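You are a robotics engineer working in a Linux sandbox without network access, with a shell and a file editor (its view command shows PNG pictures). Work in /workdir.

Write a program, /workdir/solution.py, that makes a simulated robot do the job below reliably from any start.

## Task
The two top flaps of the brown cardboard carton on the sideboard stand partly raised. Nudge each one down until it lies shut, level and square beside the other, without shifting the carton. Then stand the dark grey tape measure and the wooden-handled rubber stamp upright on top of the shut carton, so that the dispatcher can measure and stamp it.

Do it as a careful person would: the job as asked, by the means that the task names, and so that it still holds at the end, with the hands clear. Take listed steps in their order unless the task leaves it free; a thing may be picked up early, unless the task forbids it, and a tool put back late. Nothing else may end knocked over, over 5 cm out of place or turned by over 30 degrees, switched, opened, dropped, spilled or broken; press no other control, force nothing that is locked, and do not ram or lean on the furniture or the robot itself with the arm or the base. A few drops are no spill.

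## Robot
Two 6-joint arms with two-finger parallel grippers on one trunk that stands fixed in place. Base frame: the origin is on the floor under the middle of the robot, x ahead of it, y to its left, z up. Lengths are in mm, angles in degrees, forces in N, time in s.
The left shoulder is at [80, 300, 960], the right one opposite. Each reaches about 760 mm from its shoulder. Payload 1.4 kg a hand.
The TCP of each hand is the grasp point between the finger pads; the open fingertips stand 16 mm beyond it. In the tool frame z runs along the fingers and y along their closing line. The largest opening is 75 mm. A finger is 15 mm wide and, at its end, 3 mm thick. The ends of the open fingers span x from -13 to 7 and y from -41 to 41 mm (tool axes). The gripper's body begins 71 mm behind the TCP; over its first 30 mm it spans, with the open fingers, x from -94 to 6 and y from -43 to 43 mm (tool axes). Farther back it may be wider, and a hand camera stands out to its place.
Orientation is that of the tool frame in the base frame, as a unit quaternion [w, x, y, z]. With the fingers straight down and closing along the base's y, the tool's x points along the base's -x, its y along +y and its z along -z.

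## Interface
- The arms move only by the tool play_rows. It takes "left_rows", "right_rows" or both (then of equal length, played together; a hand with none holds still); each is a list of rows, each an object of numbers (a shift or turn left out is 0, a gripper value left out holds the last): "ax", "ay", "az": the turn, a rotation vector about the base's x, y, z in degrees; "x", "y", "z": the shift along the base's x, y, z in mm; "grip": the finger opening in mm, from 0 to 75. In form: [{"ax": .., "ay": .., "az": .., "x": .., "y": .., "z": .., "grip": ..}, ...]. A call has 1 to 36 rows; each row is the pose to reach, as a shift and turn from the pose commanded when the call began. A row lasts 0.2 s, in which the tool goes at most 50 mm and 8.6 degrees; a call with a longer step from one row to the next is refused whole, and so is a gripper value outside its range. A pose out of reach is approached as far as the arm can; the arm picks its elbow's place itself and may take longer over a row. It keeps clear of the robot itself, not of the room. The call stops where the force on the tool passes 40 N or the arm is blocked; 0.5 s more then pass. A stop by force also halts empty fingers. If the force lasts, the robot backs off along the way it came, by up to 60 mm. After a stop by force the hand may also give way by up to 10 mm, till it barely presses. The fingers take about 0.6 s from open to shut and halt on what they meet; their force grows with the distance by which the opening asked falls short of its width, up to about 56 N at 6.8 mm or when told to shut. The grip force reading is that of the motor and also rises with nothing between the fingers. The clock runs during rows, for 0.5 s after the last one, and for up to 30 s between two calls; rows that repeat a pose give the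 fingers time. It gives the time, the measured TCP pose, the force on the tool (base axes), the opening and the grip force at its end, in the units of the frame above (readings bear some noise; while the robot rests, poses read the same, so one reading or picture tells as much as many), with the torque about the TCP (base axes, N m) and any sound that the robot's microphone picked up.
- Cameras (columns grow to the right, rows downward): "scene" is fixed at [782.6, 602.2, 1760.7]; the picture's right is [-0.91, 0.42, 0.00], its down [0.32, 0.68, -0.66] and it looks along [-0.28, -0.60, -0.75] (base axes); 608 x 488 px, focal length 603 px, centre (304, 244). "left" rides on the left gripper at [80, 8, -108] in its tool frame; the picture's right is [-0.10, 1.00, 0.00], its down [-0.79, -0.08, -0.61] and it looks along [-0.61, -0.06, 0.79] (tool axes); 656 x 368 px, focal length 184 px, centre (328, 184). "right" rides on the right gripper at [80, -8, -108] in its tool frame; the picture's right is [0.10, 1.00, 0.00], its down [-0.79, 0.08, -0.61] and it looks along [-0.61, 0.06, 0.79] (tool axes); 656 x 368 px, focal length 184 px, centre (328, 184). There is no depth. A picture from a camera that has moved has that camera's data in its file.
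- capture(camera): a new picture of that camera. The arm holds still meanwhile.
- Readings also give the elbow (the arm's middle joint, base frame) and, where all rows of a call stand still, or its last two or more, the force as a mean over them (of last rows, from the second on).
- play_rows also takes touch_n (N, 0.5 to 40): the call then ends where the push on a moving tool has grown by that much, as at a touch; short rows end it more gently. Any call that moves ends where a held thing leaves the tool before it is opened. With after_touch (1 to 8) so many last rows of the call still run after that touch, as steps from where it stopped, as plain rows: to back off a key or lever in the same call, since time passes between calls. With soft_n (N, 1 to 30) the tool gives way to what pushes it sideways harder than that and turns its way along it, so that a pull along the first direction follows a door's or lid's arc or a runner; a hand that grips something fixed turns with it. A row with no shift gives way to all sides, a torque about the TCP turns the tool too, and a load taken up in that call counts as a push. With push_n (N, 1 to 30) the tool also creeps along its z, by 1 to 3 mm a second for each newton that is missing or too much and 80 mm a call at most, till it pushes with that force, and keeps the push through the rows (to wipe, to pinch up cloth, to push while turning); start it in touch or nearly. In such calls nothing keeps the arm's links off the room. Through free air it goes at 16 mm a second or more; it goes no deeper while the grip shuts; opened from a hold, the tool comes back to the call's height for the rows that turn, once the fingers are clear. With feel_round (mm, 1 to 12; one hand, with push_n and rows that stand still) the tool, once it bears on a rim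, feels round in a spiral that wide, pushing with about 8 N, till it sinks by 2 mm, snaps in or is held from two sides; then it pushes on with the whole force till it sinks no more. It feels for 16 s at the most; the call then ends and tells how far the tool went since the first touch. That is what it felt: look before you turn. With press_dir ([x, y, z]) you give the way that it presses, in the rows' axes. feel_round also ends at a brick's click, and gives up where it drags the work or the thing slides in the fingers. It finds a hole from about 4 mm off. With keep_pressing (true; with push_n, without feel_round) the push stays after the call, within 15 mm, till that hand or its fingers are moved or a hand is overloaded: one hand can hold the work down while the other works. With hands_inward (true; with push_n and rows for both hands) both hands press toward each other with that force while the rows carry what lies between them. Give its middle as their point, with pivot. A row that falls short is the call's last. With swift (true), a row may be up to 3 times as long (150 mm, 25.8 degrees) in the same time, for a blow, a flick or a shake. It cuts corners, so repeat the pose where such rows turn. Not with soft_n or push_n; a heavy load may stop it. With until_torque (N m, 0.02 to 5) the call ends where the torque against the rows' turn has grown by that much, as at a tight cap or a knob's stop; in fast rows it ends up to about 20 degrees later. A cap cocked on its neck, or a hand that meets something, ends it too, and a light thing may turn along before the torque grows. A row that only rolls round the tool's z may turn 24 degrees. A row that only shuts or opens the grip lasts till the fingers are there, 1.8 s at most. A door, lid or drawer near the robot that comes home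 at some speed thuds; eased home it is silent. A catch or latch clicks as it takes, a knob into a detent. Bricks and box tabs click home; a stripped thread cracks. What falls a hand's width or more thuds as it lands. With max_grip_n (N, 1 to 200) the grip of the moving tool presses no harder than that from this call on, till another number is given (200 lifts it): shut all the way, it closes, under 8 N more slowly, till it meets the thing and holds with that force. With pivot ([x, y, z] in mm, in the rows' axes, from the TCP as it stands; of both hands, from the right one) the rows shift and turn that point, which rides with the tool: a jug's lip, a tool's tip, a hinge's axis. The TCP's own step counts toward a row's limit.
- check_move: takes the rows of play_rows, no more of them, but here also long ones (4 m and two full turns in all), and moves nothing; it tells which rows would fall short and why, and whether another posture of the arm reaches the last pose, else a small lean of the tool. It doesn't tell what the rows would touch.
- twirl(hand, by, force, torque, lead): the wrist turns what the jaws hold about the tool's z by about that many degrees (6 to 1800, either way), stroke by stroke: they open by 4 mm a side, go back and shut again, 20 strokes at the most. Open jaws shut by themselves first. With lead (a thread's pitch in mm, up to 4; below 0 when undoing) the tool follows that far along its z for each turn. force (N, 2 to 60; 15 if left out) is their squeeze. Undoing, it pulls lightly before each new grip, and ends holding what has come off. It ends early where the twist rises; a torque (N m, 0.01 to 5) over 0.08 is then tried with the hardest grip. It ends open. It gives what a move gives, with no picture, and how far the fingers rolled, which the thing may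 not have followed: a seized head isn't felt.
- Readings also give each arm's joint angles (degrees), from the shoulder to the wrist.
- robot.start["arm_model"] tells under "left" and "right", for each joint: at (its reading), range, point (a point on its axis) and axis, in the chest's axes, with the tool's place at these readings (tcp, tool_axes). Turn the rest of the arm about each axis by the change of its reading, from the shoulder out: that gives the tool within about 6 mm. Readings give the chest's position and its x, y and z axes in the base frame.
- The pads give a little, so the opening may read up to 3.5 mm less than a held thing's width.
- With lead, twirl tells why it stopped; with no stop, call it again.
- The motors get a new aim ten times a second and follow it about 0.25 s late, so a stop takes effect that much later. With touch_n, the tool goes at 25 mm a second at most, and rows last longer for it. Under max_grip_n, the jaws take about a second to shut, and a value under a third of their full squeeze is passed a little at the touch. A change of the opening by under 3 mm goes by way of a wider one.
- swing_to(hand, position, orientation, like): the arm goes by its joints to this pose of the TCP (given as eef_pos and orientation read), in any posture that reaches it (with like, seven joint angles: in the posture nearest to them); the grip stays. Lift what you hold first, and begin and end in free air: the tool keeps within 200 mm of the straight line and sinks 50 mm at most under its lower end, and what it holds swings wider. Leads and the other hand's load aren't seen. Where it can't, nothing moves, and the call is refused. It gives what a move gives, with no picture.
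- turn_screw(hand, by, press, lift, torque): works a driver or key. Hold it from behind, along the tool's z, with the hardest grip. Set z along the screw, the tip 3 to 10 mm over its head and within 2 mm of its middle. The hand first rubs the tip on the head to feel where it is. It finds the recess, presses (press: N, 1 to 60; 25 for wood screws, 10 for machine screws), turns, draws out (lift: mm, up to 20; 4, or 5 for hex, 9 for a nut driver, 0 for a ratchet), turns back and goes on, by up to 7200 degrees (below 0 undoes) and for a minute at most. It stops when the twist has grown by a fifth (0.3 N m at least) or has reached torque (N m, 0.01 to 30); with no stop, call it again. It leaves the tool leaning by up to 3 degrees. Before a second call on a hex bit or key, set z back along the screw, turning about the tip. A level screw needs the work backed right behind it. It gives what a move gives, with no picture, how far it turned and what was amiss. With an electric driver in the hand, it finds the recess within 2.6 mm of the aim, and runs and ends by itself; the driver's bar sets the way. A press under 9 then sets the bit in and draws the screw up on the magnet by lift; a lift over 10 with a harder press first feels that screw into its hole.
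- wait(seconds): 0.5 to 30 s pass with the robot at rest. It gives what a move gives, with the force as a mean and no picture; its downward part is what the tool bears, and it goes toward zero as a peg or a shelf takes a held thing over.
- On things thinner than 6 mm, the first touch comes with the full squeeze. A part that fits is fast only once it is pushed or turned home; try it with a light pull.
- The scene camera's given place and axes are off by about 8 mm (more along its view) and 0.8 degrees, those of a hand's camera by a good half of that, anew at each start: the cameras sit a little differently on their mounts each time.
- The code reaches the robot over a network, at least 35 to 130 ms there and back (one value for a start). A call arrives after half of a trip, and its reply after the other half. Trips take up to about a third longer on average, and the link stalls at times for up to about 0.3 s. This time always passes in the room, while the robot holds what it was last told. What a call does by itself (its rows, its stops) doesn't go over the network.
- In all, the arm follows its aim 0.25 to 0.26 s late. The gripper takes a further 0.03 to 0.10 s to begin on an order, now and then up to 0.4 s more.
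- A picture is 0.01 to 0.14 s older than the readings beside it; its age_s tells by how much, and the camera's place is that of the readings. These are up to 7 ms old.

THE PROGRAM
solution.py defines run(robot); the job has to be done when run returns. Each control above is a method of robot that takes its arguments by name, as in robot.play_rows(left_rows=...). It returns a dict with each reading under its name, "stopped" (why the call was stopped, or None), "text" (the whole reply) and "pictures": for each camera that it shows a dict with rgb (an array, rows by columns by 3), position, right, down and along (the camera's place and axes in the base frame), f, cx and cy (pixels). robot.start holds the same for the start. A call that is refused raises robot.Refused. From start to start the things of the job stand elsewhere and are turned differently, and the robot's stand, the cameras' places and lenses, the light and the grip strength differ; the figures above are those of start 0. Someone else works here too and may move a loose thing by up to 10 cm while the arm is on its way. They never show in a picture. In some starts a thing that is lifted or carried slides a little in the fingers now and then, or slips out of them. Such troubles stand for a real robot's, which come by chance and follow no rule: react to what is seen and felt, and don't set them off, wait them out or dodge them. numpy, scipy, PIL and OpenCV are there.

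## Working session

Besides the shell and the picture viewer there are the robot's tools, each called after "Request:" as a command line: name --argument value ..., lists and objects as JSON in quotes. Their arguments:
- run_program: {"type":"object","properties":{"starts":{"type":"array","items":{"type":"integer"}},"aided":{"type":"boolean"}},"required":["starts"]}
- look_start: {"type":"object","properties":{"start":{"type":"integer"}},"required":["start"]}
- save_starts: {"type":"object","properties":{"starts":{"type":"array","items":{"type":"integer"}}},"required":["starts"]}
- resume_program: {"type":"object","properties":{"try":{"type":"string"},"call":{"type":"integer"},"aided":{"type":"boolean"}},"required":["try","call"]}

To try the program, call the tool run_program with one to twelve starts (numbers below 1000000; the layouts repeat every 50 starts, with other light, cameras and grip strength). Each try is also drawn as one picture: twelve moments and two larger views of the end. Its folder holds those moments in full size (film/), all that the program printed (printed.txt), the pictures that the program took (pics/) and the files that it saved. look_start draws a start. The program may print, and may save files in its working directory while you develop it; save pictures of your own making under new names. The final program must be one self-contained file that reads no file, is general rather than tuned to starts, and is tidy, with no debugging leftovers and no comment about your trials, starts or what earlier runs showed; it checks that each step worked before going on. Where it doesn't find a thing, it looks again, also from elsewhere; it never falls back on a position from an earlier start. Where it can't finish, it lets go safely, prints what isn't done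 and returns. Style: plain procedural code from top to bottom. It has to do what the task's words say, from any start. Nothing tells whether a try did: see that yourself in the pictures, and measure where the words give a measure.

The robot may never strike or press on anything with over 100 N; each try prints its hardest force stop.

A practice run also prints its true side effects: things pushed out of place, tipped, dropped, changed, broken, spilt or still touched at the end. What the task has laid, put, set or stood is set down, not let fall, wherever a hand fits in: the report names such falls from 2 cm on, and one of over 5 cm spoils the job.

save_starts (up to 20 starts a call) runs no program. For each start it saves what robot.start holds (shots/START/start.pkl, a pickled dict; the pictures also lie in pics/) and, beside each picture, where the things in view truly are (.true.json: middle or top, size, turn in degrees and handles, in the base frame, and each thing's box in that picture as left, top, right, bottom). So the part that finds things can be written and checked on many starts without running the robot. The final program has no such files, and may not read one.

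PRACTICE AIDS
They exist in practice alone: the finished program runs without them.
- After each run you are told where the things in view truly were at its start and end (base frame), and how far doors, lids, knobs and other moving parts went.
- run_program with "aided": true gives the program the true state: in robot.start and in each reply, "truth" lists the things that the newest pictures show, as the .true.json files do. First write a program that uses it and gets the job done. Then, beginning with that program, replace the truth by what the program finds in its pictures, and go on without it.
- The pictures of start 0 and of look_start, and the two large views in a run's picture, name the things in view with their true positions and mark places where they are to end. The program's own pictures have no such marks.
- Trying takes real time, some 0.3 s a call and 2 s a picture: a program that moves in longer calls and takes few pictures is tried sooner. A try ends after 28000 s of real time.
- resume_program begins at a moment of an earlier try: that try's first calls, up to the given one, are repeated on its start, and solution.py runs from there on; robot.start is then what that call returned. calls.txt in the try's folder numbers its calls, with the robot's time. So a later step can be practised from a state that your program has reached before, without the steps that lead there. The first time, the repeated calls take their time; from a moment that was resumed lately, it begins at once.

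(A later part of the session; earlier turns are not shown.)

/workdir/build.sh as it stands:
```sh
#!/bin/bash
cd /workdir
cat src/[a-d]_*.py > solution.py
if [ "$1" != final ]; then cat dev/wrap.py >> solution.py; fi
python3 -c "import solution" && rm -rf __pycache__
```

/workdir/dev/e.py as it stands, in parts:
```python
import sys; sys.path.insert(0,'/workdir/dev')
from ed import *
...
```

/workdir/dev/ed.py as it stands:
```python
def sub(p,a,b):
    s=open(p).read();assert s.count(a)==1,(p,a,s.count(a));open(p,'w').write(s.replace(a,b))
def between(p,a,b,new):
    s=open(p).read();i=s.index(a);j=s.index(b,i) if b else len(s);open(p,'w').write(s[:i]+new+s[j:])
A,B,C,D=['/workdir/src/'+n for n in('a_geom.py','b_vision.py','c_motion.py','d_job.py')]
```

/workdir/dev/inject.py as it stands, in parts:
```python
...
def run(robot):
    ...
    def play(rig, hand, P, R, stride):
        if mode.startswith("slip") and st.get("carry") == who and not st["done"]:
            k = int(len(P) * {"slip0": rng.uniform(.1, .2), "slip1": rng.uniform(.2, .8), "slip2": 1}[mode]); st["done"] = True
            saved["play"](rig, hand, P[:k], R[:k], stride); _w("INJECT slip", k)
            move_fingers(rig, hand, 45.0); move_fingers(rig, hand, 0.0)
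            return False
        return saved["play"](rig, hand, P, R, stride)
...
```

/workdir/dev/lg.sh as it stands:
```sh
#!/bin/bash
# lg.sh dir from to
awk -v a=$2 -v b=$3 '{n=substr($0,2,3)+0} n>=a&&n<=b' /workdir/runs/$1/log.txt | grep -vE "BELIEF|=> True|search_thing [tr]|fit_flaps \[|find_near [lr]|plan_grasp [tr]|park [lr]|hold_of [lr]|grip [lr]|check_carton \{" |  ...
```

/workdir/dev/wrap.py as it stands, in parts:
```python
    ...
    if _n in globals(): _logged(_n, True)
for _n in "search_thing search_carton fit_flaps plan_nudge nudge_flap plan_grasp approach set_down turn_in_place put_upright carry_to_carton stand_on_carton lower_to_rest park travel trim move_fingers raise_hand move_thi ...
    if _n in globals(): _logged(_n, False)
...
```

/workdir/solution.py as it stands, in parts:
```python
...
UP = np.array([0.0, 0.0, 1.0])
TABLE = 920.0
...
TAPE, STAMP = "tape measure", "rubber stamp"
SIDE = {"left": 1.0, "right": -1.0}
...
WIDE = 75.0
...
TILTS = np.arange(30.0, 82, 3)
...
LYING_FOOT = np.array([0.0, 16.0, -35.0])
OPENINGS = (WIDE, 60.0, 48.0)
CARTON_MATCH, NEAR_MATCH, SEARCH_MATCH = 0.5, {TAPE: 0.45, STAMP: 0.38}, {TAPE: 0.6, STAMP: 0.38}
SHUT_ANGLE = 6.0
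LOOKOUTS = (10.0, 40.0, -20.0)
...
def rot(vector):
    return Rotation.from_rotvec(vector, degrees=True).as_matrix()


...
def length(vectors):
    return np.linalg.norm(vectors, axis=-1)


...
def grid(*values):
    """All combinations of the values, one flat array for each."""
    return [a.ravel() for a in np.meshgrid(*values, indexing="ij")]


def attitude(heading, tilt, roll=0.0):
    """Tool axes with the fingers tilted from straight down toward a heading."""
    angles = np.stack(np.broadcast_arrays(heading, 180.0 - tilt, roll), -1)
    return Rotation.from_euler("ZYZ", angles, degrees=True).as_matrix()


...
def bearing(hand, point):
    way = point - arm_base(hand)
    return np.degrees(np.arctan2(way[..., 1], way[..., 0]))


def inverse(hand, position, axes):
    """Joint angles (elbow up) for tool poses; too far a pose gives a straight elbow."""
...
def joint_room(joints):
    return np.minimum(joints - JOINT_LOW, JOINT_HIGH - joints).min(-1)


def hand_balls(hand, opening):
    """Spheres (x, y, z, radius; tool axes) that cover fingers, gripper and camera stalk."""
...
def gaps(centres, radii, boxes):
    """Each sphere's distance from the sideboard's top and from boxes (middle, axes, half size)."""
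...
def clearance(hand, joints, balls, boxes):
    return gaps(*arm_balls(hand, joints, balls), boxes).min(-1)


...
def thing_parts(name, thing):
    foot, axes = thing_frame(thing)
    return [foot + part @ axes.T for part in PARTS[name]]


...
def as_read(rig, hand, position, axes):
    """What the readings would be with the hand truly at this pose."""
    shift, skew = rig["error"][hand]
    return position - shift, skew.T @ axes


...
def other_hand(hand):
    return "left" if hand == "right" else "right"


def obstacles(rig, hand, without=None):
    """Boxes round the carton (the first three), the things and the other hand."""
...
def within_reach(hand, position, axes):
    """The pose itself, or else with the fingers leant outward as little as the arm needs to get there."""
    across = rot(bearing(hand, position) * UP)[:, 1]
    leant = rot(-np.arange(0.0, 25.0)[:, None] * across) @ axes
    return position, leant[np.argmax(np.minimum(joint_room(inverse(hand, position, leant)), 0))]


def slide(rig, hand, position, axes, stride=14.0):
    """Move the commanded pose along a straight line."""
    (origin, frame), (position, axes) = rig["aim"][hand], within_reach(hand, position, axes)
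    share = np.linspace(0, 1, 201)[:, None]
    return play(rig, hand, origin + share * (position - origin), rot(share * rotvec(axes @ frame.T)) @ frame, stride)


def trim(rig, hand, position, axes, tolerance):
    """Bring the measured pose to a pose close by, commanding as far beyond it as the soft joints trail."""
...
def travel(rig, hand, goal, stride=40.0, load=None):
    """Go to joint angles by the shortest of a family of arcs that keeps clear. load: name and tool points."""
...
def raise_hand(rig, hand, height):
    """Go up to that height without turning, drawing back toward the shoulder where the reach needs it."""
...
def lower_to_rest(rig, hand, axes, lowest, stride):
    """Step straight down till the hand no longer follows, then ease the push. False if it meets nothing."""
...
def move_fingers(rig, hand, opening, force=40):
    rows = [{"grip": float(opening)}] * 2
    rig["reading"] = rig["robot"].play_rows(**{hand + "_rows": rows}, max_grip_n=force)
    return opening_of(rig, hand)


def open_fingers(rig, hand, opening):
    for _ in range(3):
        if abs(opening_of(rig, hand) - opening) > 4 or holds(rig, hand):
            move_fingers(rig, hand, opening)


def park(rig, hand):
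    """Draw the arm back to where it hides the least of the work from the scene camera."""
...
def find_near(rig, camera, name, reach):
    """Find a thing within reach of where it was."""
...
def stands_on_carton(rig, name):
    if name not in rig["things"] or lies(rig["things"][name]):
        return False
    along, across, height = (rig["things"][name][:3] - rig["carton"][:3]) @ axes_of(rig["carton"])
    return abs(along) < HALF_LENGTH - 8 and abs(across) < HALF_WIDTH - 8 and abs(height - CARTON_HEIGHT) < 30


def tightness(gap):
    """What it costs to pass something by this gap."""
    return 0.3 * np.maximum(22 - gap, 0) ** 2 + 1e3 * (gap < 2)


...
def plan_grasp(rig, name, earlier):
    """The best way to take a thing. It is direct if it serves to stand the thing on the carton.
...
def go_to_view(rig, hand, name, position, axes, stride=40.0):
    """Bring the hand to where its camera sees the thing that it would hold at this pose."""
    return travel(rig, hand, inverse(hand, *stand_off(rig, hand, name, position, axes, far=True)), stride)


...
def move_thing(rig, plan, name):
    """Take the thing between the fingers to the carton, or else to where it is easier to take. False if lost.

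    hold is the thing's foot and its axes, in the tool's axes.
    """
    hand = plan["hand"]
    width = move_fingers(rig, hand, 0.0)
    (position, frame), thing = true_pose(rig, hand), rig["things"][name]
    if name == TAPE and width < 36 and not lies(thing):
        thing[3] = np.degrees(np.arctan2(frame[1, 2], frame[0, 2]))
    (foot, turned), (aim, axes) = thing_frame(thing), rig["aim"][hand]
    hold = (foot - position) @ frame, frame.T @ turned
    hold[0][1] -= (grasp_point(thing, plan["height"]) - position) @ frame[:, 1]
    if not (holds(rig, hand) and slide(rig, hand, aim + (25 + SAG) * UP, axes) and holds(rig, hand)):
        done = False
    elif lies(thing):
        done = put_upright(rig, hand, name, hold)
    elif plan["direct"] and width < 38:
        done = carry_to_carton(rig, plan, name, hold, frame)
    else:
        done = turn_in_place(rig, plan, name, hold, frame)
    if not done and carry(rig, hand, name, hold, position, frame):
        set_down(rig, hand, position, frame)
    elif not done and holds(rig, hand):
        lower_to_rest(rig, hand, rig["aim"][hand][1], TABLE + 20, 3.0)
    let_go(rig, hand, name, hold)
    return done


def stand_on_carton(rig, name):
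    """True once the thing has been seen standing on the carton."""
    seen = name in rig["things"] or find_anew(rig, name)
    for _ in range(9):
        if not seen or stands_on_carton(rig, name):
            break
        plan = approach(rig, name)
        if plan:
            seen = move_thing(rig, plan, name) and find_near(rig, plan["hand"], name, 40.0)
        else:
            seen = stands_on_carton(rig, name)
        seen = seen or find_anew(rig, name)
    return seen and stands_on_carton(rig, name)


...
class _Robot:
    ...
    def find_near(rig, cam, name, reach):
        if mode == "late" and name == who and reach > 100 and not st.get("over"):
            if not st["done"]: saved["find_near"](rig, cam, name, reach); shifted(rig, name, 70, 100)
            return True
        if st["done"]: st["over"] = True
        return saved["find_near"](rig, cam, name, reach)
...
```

```bash
cd /workdir && grep -h -B5 "held thing left" runs/012_start410/log.txt runs/013_start2100/log.txt runs/013_start2457/log.txt runs/014_start3024/log.txt runs/015_start3114/log.txt | grep -E " \. [lr] |travel|^--" | sed -E 's/ +/ /g; s/; the commanded.*//' | cut -c1-230; for r in 007 008 009 010 011 012 013; do echo $r $(grep -hoE "o 3[12]\.[0-9] g [0-9]+" runs/${r}_*/log.txt | awk '{s+=$4;n++} END{print s/n,n}'); done; ls runs/015_start3114 | head -5; sed -n '222,226p' runs/015_start3114/calls.txt | cut -c1-300
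```

```text
[ 46 100.4] . r 2 -> [ 479.9 -308.2 968.9] A(h-51 t56 r-2) F [-3.3 -1. -0.1] T [-0.09, -0.18, -0.03] o 31.9 g 36.4 HELD [ 6. 2. 19.] z953 t0
[ 47 102.1] . r 5 -> [ 474. -307. 991.9] A(h-52 t54 r-5) F [-1.4 -1.1 -5.6] T [0.01, -0.06, 0.01] o 31.9 g 36.8 HELD [ 6. 1. 20.] z975 t3
[ 47 102.1] travel right [25. 38. 32.3 47.2 90. -3.4] (tape measure, arr(30, 3))
[ 48 104.5] . r 15 -> [ 486. -218.8 1125.5] A(h-14 t55 r4) F [2.9 0.9 1.5] T [-0.01, 0.01, 0.06] o 0.0 g 31.0 STOP stopped in row 8 (right hand): the held thing left the tool
--
[ 41 81.6] . r 2 -> [ 497.3 -210.6 958.3] A(h-61 t56 r-1) F [3.9 2.7 0.6] T [-0.08, -0.01, -0.03] o 32.0 g 33.9 
[ 42 83.2] . r 5 -> [ 493.5 -209.4 995.1] A(h-61 t54 r-2) F [-2.7 -3.3 -5. ] T [-0.04, -0.06, -0.01] o 32.0 g 33.6 
[ 42 83.2] travel right [33. 41.2 27.9 52.4 90.9 0.8] (tape measure, arr(30, 3))
[ 43 86.6] . r 18 -> [ 495.8 -72.9 1154. ] A(h9 t49 r11) F [2.7 1.7 3.3] T [0.02, -0.05, 0.1] o 0.0 g 15.4 STOP stopped in row 14 (right hand): the held thing left the tool
--
[ 46 88.1] . r 2 -> [ 641.2 -188.9 984.7] A(h15 t51 r-2) F [-2.2 -1. 0.4] T [0.02, 0.11, 0.07] o 66.0 g 38.7 
[ 47 89.7] . r 5 -> [ 634.4 -190.2 1004.2] A(h15 t47 r-1) F [-8.5 -1.8 -5.4] T [0.03, -0.11, 0.02] o 66.0 g 38.0 
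[ 48 92.5] . r 9 -> [ 612.6 -203.4 1024.6] A(h58 t50 r-7) F [-11.4 1.5 -5.6] T [-0.03, -0.12, -0.04] o 26.1 g 0.1 STOP stopped in row 9 (right hand): the held thing left the tool
--
[ 42 82.6] . r 2 -> [ 517.5 -377.4 965.2] A(h-82 t52 r1) F [-1.3 -0.2 0.4] T [-0.14, -0.09, -0.01] o 31.8 g 33.7 HELD [ 9. -2. 7.] z954 t1
[ 43 84.1] . r 5 -> [ 514.9 -375.3 1006.4] A(h-82 t51 r0) F [-6.8 -1.6 -6. ] T [-0.08, -0.06, -0.03] o 31.8 g 33.6 HELD [ 8. -1. 8.] z995 t2
[ 43 84.1] travel right [19.9 35.9 29.7 60.2 88.4 -0.4] 28.00 (tape measure, arr(30, 3))
[ 44 87.3] . r 19 -> [ 505.6 -250.9 1138.9] A(h-26 t43 r8) F [-0.4 0.3 0.8] T [-0.01, 0.03, 0.05] o 0.0 g 0.2 STOP stopped in row 12 (right hand): the held thing left the tool
--
[222 384.6] . r 2 -> [ 515.6 -203. 968.6] A(h26 t59 r-1) F [-2.1 -1.2 0.2] T [0.01, 0.02, 0.03] o 32.1 g 35.4 HELD [17. 0. 2.] z953 t1
[223 386.2] . r 5 -> [ 505.8 -204.7 979.2] A(h27 t53 r1) F [-4.9 -0.6 -5.7] T [0.01, -0.15, 0.05] o 32.1 g 35.3 HELD [18. 0. 3.] z963 t6
[223 386.2] travel right [18.8 45.2 29.3 34. 86.3 0.5] 28.00 (tape measure, arr(30, 3))
[224 389.3] . r 14 -> [ 597.8 -142.2 1185.6] A(h17 t70 r-2) F [ 1.2 2.1 -1.3] T [-0.03, -0.1, -0.04] o 0.0 g 45.7 STOP stopped in row 12 (right hand): the held thing left the tool
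--
[247 428.9] . r 2 -> [ 621.9 -184. 940.3] A(h27 t46 r-1) F [-6.9 -1.6 0.2] T [0.03, -0.2, 0.01] o 66.5 g 36.6 
[248 430.5] . r 5 -> [ 613. -185.3 963.6] A(h28 t43 r0) F [-6.7 -2.5 -5.1] T [0.02, -0.02, 0.05] o 66.5 g 37.1 
[248 430.5] travel right [21.7 44. 46.1 85.4 40.8 84.8] 28.00 (tape measure, arr(30, 3))
[249 433.1] . r 18 -> [ 565.9 -189.3 1035.9] A(h11 t39 r6) F [6. 2.1 3.2] T [0.01, 0.11, -0.05] o 32.0 g 0.1 STOP stopped in row 7 (right hand): the held thing left the tool
--
[350 585.6] . r 2 -> [ 530.3 -250.3 939.4] A(h14 t46 r-2) F [-3. -0.8 0. ] T [-0.03, 0.0, 0.06] o 71.6 g 37.8 
[351 587.2] . r 5 -> [ 521.9 -250.6 957.5] A(h14 t42 r-1) F [-3.1 -0.5 -5.6] T [-0.04, -0.08, 0.07] o 71.6 g 37.9 
[351 587.2] travel right [ 24.8 41.5 60.5 82.4 46.5 -93.7] 28.00 (tape measure, arr(30, 3))
[352 589.9] . r 24 -> [ 471.3 -270.8 1056.3] A(h-1 t39 r-41) F [-2. -1.3 -2.2] T [0.04, -0.01, 0.06] o 35.4 g 0.1 STOP stopped in row 8 (right hand): the held thing left the tool
007 29.7222 144
008 35.3433 67
009 34.6283 113
010 34.5563 142
011 34.0441 136
012 36.1557 122
013 34.6014 148
calls.txt
cap001.pkl
cap002.pkl
cap003.pkl
cap004.pkl
222 384.6 s play_rows
223 386.2 s play_rows
224 389.3 s play_rows
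225 390.7 s play_rows
226 392.4 s play_rows
```

```bash
cd /workdir && ls runs/013_start2100 | grep -v cap0 | head; ls runs/015_start3114 | grep -v "^cap" ; python3 dev/sum.py runs/014_start3024 runs/012_start410 | cut -c1-420; dev/lg.sh 015_start3114 95 212 | grep -E "approach =>|TRUTH|put_upright =>|move_fingers =>|travel right .* 28" | awk '{k=$0; sub(/^[0-9]+ /,"",k); if(k!=p[$2])print; p[$2]=k}' | sed -E 's/carton \[[^|]*\|//; s/\| stamp.*//'
```

```text
calls.txt
film
film.png
log.txt
pics
printed.txt
solution.py
calls.txt
film
film.png
log.txt
pics
printed.txt
solution.py
014_start3024 F F *25 nc36 .71 nc38 .75 nc40 .64 A:r/75/T g32 STOP@44: stopped in row 12 (right hand): the hel !travel@44 !carry_to_carton@44 g52 <me@47 5 60 0 63 0> !move_thing@47 ANEW@47 .81 g75 .85 .69 A:r/75/T g32 g54 <me@78 78 193 130 -307 0> .75 .58 .62 .59 A:l/75/T g29 INJECT slip 518 g45 g0 !carry_to_carton@95 g52 <st@98 -23 -250 130 -16 0> !move_thing@98 ANEW@98 !plan_grasp@104 A:None ANEW@104 .36 !find_near
012_start410 INJECT [-43 -6 0 -8 0 0 ] F !check_carton@7 F F nc38 .82 nc41 .72 nc44 .74 A:r/75/T g32 STOP@48: stopped in row 8 (right hand): the held !travel@48 !carry_to_carton@48 g52 <me@51 -54 7 -17 24 89> !move_thing@51 ANEW@51 nc61 .41 !find_near@61 A:None ANEW@61 nc71 .40 !find_near@71 A:None ANEW@71 nc81 .42 !find_near@81 A:None ANEW@81 nc91 .50 !find_near@91 A:None ANEW@91 nc101 .40 !find_near@101 A:None ANEW
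102 move_fingers => 75.00
104 TRUTH  measure [ 525. -289. 936.] y107 t90 
110 TRUTH  measure [ 507. -242. 936.] y107 t90 
121 approach => {cost=157.64 hand=right heading=15.17 height=31.00 position=[ 473.7 -254.5 941.8] opening=75.00 direct=False}
122 move_fingers => 71.60
123 travel right [25. 44.4 45.1 85.5 40.4 83.6] 28.00 (tape measure, arr(30, 3))
132 move_fingers => 75.00
134 TRUTH  measure [ 516. -191. 936.] y30 t90 
147 approach => {cost=147.63 hand=right heading=-59.13 height=31.00 position=[ 500.5 -164.5 944.6] opening=75.00 direct=False}
148 move_fingers => 71.70
149 travel right [25. 43.9 45.6 84.6 39.1 79.7] 28.00 (tape measure, arr(30, 3))
157 move_fingers => 75.00
159 TRUTH  measure [ 515. -191. 936.] y31 t90 
181 approach => None
198 approach => {cost=173.02 hand=right heading=-51.54 height=31.00 position=[ 501.5 -172.3 940.9] opening=75.00 direct=False}
199 move_fingers => 72.80
200 travel right [ 32.1 42.8 56.5 82.6 44.6 -80.3] 28.00 (tape measure, arr(30, 3))
209 move_fingers => 75.00
211 TRUTH  measure [ 509. -206. 953.] y-154 t1 
```

View /workdir/runs/015_start3106/film.png

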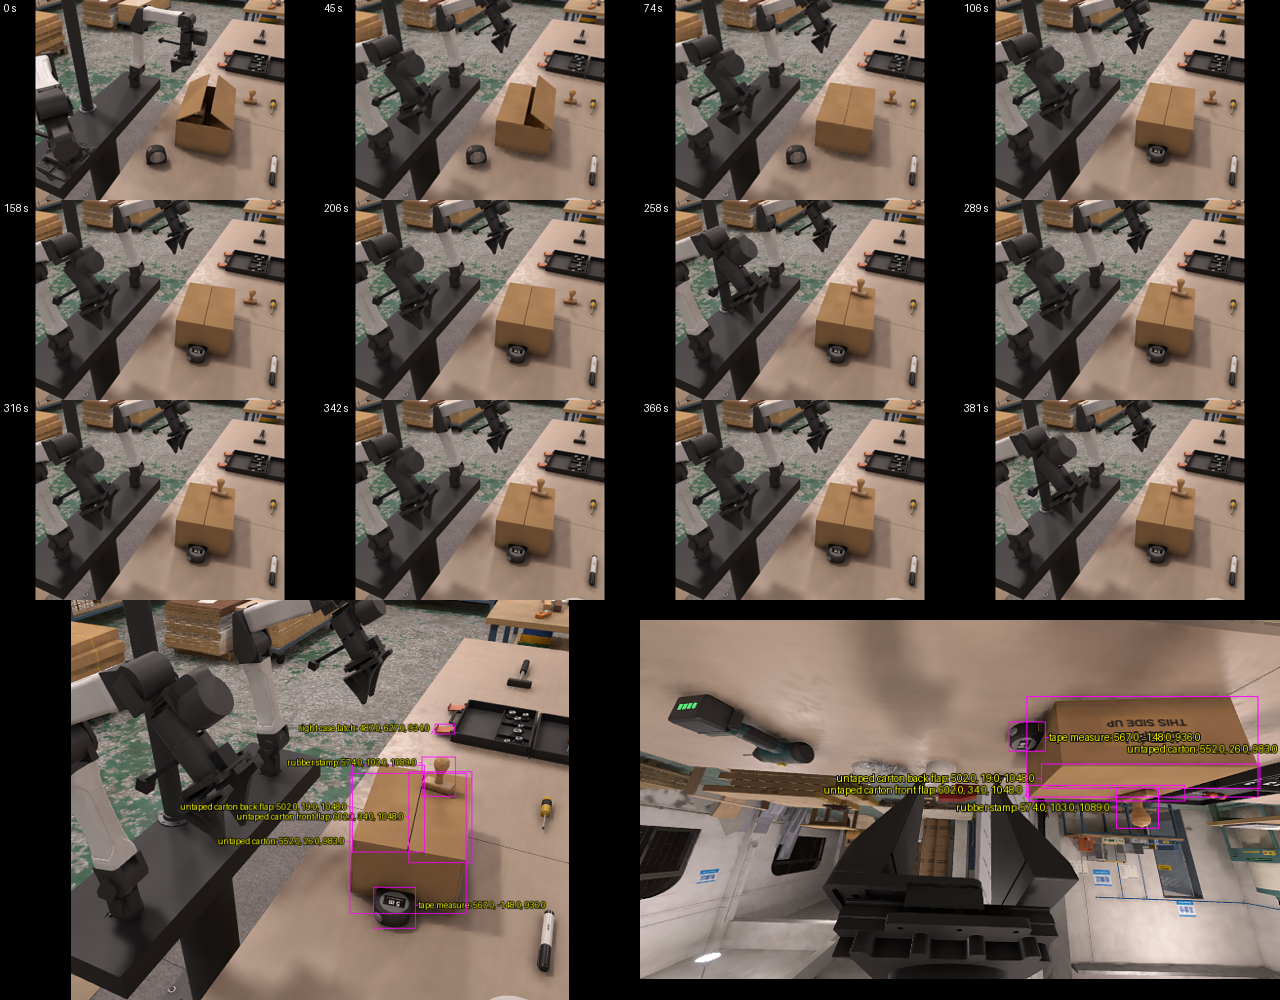

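```bash
cd /workdir && cat > /tmp/e2.py <<'EOF'
import sys; sys.path.insert(0,'/workdir/dev')
from ed import *
sub(A,'''OPENINGS = (WIDE, 60.0, 48.0)
''','''OPENINGS = (WIDE, 60.0, 48.0)
GRIP_FORCE = {TAPE: 60, STAMP: 40}
''')
sub(D,'''    width = move_fingers(rig, hand, 0.0)
''','''    width = move_fingers(rig, hand, 0.0, GRIP_FORCE[name])
''')
sub(D,'''def stand_on_carton(''','''def drag_clear(rig, name):
    """Draw a thing that the fingers can't get round into the open, with their tips on its top. Gives the hand."""
    spot, top = rig["things"][name][:3], np.vstack(thing_parts(name, rig["things"][name]))[:, 2].max()
    hand = "left" if spot[1] > 0 else "right"
    veer, tilt, way = grid(np.arange(-60.0, 61, 10), TILTS, np.arange(0.0, 360, 15))
    axes, pull = attitude(bearing(hand, spot) + veer, tilt), 80 * rot(way[:, None] * UP)[..., 0]
    positions, boxes = np.r_[spot[:2], top] - 16 * axes[..., 2], obstacles(rig, hand, name)
    before, soon, after = (gaps(spot + share * pull + 120 * UP, 0, boxes) for share in (0, 0.3, 1))
    cost = 0.5 * length(spot + pull - [540, 280 * SIDE[hand], TABLE]) - after + 0.5 * tilt + 2e3 * (soon < before)
    for shift in (0, 30 * UP, pull / 2, pull):
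        joints = inverse(hand, positions + shift, axes)
        cost += tightness(clearance(hand, joints, hand_balls(hand, 20.0), boxes)) + 2e3 * (joint_room(joints) < 0)
    best = np.argmin(cost)
    if cost[best] > 900 or spot[2] > TABLE + 60:
        return None
    position, axes, pull = positions[best], axes[best], pull[best]
    park(rig, other_hand(hand))
    if not (go_to_view(rig, hand, name, position, axes) and find_near(rig, hand, name, 40.0)):
        return None
    open_fingers(rig, hand, 20.0)
    start, read_axes = as_read(rig, hand, position + rig["things"][name][:3] - spot, axes)
    if (travel(rig, hand, inverse(hand, *within_reach(hand, start + 20 * UP, read_axes)), 20.0)
            and trim(rig, hand, start + 15 * UP, read_axes, 5.0)
            and lower_to_rest(rig, hand, read_axes, start[2] - 20, 3.0)):
        slide(rig, hand, rig["aim"][hand][0] + pull, read_axes, 6.0)
        rig["things"][name][:3] += pull
    raise_hand(rig, hand, start[2] + 35)
    open_fingers(rig, hand, WIDE)
    go_to_view(rig, hand, name, position + pull, axes)
    return hand


def stand_on_carton(''')
sub(D,'''        else:
            seen = stands_on_carton(rig, name)
''','''        elif stands_on_carton(rig, name):
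            break
        else:
            hand = plan_grasp(rig, name, None) is None and drag_clear(rig, name)
            seen = hand and find_near(rig, hand, name, 90.0)
''')
EOF
python3 /tmp/e2.py && sed -i 's/raise_hand move_thing look"/raise_hand move_thing look drag_clear"/' dev/wrap.py && cat > dev/resume.py <<'EOF'

# ---- dev only: begin in mid-run
_run3 = run
def run(robot):
    robot.start = {**robot.wait(seconds=0.5), "pictures": robot.capture(camera="scene")["pictures"]}
    G = globals(); saved = {k: G[k] for k in ("do_job", "search_carton")}
    def do_job(rig):
        rig["released"][TAPE] = "right", np.array([550, -100, 1100.0]), attitude(20, 55)
        return saved["do_job"](rig)
    G.update(do_job=do_job, search_carton=lambda v, f, *a: saved["search_carton"](v, [0.0, 0.0], *a))
    try: _run3(robot)
    finally: G.update(saved)
EOF
./build.sh && cat dev/resume.py >> solution.py
```

```text
(no output)
```

Request:
resume_program --try "015_start3106" --call 55 --aided true

```text
start 3106: the program ran to its end; ended at 361 s after 152 calls; force stops 0; side effects: none; picture: runs/016_start3106/film.png
truly, at the start (base frame, mm): untaped carton front flap middle [611.0, 35.0, 1076.0], turned to 34.8 degrees (shut 0.0, open 170.0); untaped carton back flap middle [493.0, 17.0, 1076.0], turned to 34.9 degrees (shut 0.0, open 170.0); tape measure middle [441.0, -226.0, 953.0], turned -146.0 degrees; untaped carton middle [552.0, 26.0, 983.0], turned 98.0 degrees; rubber stamp middle [698.0, 302.0, 959.0], turned -168.0 degrees; bolt box middle [495.0, 68.0, 954.0], turned 98.0 degrees; right case latch middle [487.0, 627.0, 934.0], turned to 100.0 degrees (shut 0.0, open 100.0); pin box middle [513.0, -51.0, 954.0], turned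 98.0 degrees
truly, at the end (base frame, mm): untaped carton front flap middle [602.0, 34.0, 1048.0], turned to -0.0 degrees (shut 0.0, open 170.0); untaped carton back flap middle [502.0, 19.0, 1048.0], turned to -0.0 degrees (shut 0.0, open 170.0); tape measure middle [557.0, -47.0, 1083.0], turned 27.0 degrees; untaped carton middle [552.0, 26.0, 983.0], turned 98.0 degrees; rubber stamp middle [570.0, 73.0, 1089.0], turned 168.0 degrees; right case latch middle [487.0, 627.0, 934.0], turned to 100.0 degrees (shut 0.0, open 100.0)
truly, parts that move: untaped carton front flap turns from 0 (shut) to 170 (open) degrees: 34.8 at the start, -0 to 34.8 on the way, -0 at the end; untaped carton back flap turns from 0 (shut) to 170 (open) degrees: 34.9 at the start, -0 to 34.9 on the way, -0 at the end; right case latch turns from 0 (shut) to 100 (open) degrees: 100 at the start, 100 to 100 on the way, 100 at the end; tool case lid turns from 180 (shut) to 0 (open) degrees: -0 at the start, -0 to -0 on the way, -0 at the end
clock 360 calls 150
```

```bash
cd /workdir && python3 dev/sum.py runs/016_start3106; dev/lg.sh 016_start3106 5 30 | sed -E 's/carton \[[^|]*\|//; s/\| stamp.*//' | grep -vE "look|capture|search_thing" | head -50
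```

```text
016_start3106 !plan_grasp@5 A:None !plan_grasp@5 .73 g20 g75 .79 <me@23 6 -57 0 -2 0> .81 .82 .87 A:r/75/F g67 g75 <me@48 -47 -91 0 283 0> nc49 .75 .85 .76 .91 A:r/75/F g72 g75 <me@73 11 1 17 -141 -89> nc74 .73 .83 nc79 .70 .74 A:r/75/T g32 STOP@86: stopped in row 7 (right hand): the held !travel@86 !carry_to_carton@86 g52 <me@89 -23 -3 0 1 0> !move_thing@89 ANEW@89 .83 g75 .75 nc105 .72 A:r/75/T g32 g54 <me@119 43 251 130 57 -1> .69 .70 .66 .58 A:l/75/T g30 g51 <st@145 -128 -229 130 336 0> .68 .88 .63
5 fit_flaps => ([555.2 31.7 920.8 98.4 0. -0. ], [-0.1 -0.5 0. ], 0.89, 215.68)
5 find_in ({skew=R[-0.6 2.1 0.9] sees_carton=True}, {skew=R[ 0.2 -0.1 -1.3] sees_carton=True}, {}) tape measure
5 TRUTH  measure [ 567. -148. 936.] y-171 t90 
5 find_in ({skew=R[-0.6 2.1 0.9] sees_carton=True}, {skew=R[ 0.2 -0.1 -1.3] sees_carton=True}, {}) rubber stamp
5 TRUTH  measure [ 567. -148. 936.] y-171 t90 
5 TRUTH  measure [ 567. -148. 936.] y-171 t90 
5 stand_on_carton tape measure
5 approach tape measure
5 plan_grasp => None
5 approach => None
5 plan_grasp => None
5 drag_clear tape measure
5 travel left [ 0. -12. 80. 75. 90. 0.]
6 . l 3 -> [ 333. 300.4 1144.6] A(h-1 t36 r-0) F [-2.9 0.4 -4. ] o 75.1 
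6 travel right [ 8. 24.1 61.9 67.1 103.3 -24.7] 40.00
7 . r 7 -> [ 488.5 -222.3 1045.3] A(h35 t29 r-0) F [-5.6 -0.6 -3.2] o 52.5 
8 error ([ 0.7 1.5 -4.9], R[-0.2 0.2 -1.4])
8 TRUTH  measure [ 567. -148. 936.] y-171 t90 
8 move_fingers right 20.00
9 . r 2 -> [ 489.9 -221.6 1045.6] A(h35 t29 r-0) F [-4.6 -1.1 -3.1] o 20.4 
9 move_fingers => 20.40
9 travel right [ 14. 40.9 48.6 62.1 100.9 -19.1] 20.00
10 . r 7 -> [ 549.6 -160.2 992.3] A(h37 t30 r0) F [-6.3 -2.3 -2.1] o 20.4 HELD [10. -1. 59.] z936 t90
10 trim right [ 555.1 -158.3 986.1] A(h36 t30 r0) 5.00
11 . r 2 -> [ 554.8 -158.9 988.7] A(h36 t30 r0) F [-5.5 -0.7 -1.3] o 20.4 HELD [13. 1. 54.] z936 t90
11 lower_to_rest right A(h36 t30 r0) 951.12 3.00
12 . r 4 -> [ 557.4 -157.8 985.8] A(h36 t31 r0) F [ 0. -0.5 1.4] o 20.4 HELD [14. 2. 50.] z936 t90
13 . r 4 -> [ 558.7 -158.2 977.9] A(h36 t31 r0) F [-2.6 -1.3 0.4] o 20.4 HELD [11. 3. 43.] z936 t90
14 . r 4 -> [ 561.6 -158.9 974.1] A(h35 t31 r-0) F [5.4 0. 4.6] o 20.4 HELD [11. 6. 38.] z936 t90
15 . r 4 -> [ 562.5 -158.5 973.5] A(h35 t32 r-1) F [5.4 1. 6.4] o 20.4 HELD [11. 6. 37.] z936 t90
16 . r 4 -> [ 563.7 -158.2 972.8] A(h35 t33 r-1) F [3.8 0.3 5. ] o 20.4 HELD [13. 7. 36.] z936 t90
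17 . r 4 -> [ 564.9 -157.6 971.8] A(h35 t33 r-1) F [ 2.8 -0.2 7. ] o 20.4 HELD [14. 7. 34.] z936 t90
18 . r 2 -> [ 564.8 -157.5 972. ] A(h35 t33 r-1) F [-3.9 -2.2 3.5] o 20.4 HELD [14. 7. 34.] z936 t90
19 . r 15 -> [ 570. -223.4 968. ] A(h37 t35 r-0) F [5.3 2.2 5. ] o 20.4 HELD [ 7. 14. 34.] z936 t90
19 raise_hand right 1006.12
20 . r 4 -> [ 557.4 -236.1 1008. ] A(h37 t31 r1) F [-8.9 -1.1 -4.3] o 20.4 
20 raise_hand => None
20 move_fingers right 75.00
21 . r 2 -> [ 557.3 -235.6 1008.5] A(h37 t31 r1) F [0.3 0. 0.2] o 74.7 
21 move_fingers => 74.70
21 travel right [ -3.8 24.5 60.5 71. 108.9 -35.7] 40.00
22 . r 4 -> [ 495.4 -298.5 1044.1] A(h36 t30 r-0) F [3.3 0.4 0.8] o 74.7 
22 drag_clear => right
23 error ([-0. 3.3 -4.5], R[-0.2 0.3 -1.2])
23 TRUTH  measure [ 573. -205. 936.] y-173 t90 
23 approach tape measure
23 plan_grasp => {cost=124.44 hand=right heading=6.06 height=31.00 position=[ 528.5 -211.4 946.2] opening=75.00 direct=False}
23 travel left [ 0. -12. 80. 75. 90. 0.]
23 travel right [ 12.3 -5.4 113.2 24. 86.3 3.4] 40.00
24 . r 7 -> [ 448.1 -224.2 1014.1] A(h8 t48 r0) F [-1. -1.2 0. ] o 74.7 
```

```bash
cd /workdir && dev/lg.sh 016_start3106 84 86 | cut -c1-150; grep -m2 -E "o 3[12]\.[0-9] g" runs/016_start3106/log.txt | grep -oE "o [0-9.]+ g [0-9.]+"; cat > /tmp/g2.py <<'EOF'
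import re,glob,numpy as np
out={'tape':[],'rubber':[]}
for f in sorted(glob.glob('/workdir/runs/0*/log.txt')):
    L=open(f).read().splitlines(); d=f.split('/')[-2]; last=None
    for i,l in enumerate(L):
        m=re.search(r'\. ([lr]) (\d+) -> \[([^\]]*)\] A\(h(-?\d+) t(\d+)',l)
        if m: last=m
        t=re.search(r'travel (left|right) .*\((tape|rubber)',l)
        if t:
            m=re.search(r'\. ([lr]) (\d+) -> \[([^\]]*)\] A\(h(-?\d+) t(\d+)',L[i+1])
            if m and 'INJECT' not in L[i+2]: out[t.group(2)].append((int(last.group(4)),int(m.group(2)),'S'*('held thing' in L[i+1]),d[:3]))
for k in out:
    print(k,len(out[k]),' '.join(f'{h}/{n}{s}' for h,n,s,d in sorted(out[k])))
EOF
python3 /tmp/g2.py
```

```text
84 . r 2 -> [ 532.9 -296.6 960.8] A(h-31 t53 r-1) F [-2. -0.1 0.2] o 31.8 HELD [5. 1. 7.] z953 t0
84 move_fingers => 31.80
85 . r 5 -> [ 524.4 -297.5 978.9] A(h-34 t50 r-5) F [-1.1 0. -5.5] o 31.8 HELD [5. 1. 8.] z970 t4
85 carry_to_carton {cost=4.57 hand=right heading=-34.23 height=45.00 position=[ 532.6 -296.7 965.2] opening=75.00 direct=True} tape measure ([32.8 -0.
85 travel right [26.4 38.1 29. 57.4 91.7 -1.6] 28.00 (tape measure, arr(30, 3))
86 . r 14 -> [ 504.9 -229.5 1104.8] A(h-10 t54 r1) F [1.1 1.2 0.7] o 0.0 STOP stopped in row 7 (right hand): the held thing left the tool; the command
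86 travel => False
86 carry_to_carton => False
86 let_go right tape measure ([32.8 -0. 26. ], A(h180 t54 r180))
86 move_fingers right 52.00
o 31.8 g 60.1
o 31.8 g 59.5
tape 116 -82/19S -78/20 -69/19 -61/2 -61/18 -61/18S -60/19 -58/16 -58/17 -58/17 -57/16 -56/16 -54/32 -52/15S -51/15 -49/15 -47/17 -46/14 -45/17 -42/13 -42/14 -42/16 -42/16 -41/17 -40/17 -40/17 -39/17 -39/17 -39/21 -35/13 -35/14 -34/14S -32/14 -30/13 -30/18 -30/19 -29/13 -29/14 -26/13 -26/14 -20/15 -19/13 -13/16 -10/15 -6/13 -6/15 -6/16 -3/15 -2/14 -2/17 -1/16 -1/16 1/13 1/16 3/15 6/14 7/15 7/17 8/13 8/15 8/16 10/13 10/15 10/15 10/16 10/16 11/18 12/13 12/13 12/15 14/17 14/24S 15/15 16/17 17/16 17/25 19/13 27/14S 27/19 28/18S 28/19 29/15 29/15 31/26 32/15 34/20 36/14 36/20 38/5 38/15 39/13 39/14 40/13 40/14 40/15 40/15 41/14 41/15 41/15 43/13 44/13 44/14 47/14 47/16 48/14 49/14 50/16 52/26 53/14 53/15 53/16 54/16 55/16 58/11 67/14 74/18
rubber 107 -74/33 -67/6 -57/34 -42/18 -41/20 -40/14 -40/17 -36/15 -36/19 -35/17 -34/18 -28/16 -27/16 -26/3 -26/19 -25/20 -25/20 -23/21 -22/15 -21/16 -20/17 -17/14 -14/14 -12/13 -12/13 -11/15 -10/18 -8/13 -8/17 -7/13 -7/14 -7/14 -6/13 -6/13 -6/14 -6/14 -6/14 -6/14 -6/16 -5/13 -5/13 -5/14 -5/14 -5/15 -5/15 -5/15 -5/15 -5/18 -5/19 -4/14 -4/14 -4/14 -4/14 -4/14 -4/15 -4/15 -4/15 -4/15 -4/19 -3/12 -3/12 -3/13 -3/13 -3/13 -3/16 -3/17 -2/13 -2/15 -1/14 -1/15 -1/15 -1/15 0/14 0/15 0/15 0/15 0/15 0/16 0/16 1/15 1/15 1/15 1/15 1/15 2/14 2/15 3/16 4/14 4/14 4/15 4/15 5/15 5/15 6/15 7/17 7/18 8/14 8/16 8/16 8/18 9/14 9/14 14/16 16/14 17/14 19/18 54/21
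```

```bash
cd /workdir && sed -i 's/"slip2": 1}/"slip2": 1, "slip3": rng.uniform(.55, .8)}/' dev/inject.py && ./build.sh && cat dev/inject.py >> solution.py && echo 'MODES=["slip3"]; VICTIMS=[TAPE]' >> solution.py && python3 -c "import solution"; rm -rf __pycache__; rm -f runs/00[7-9]*/cap*.pkl.bak; df -h /workdir | tail -1
```

```text
/dev/vda        252G  8.0G   74G  10% /
```

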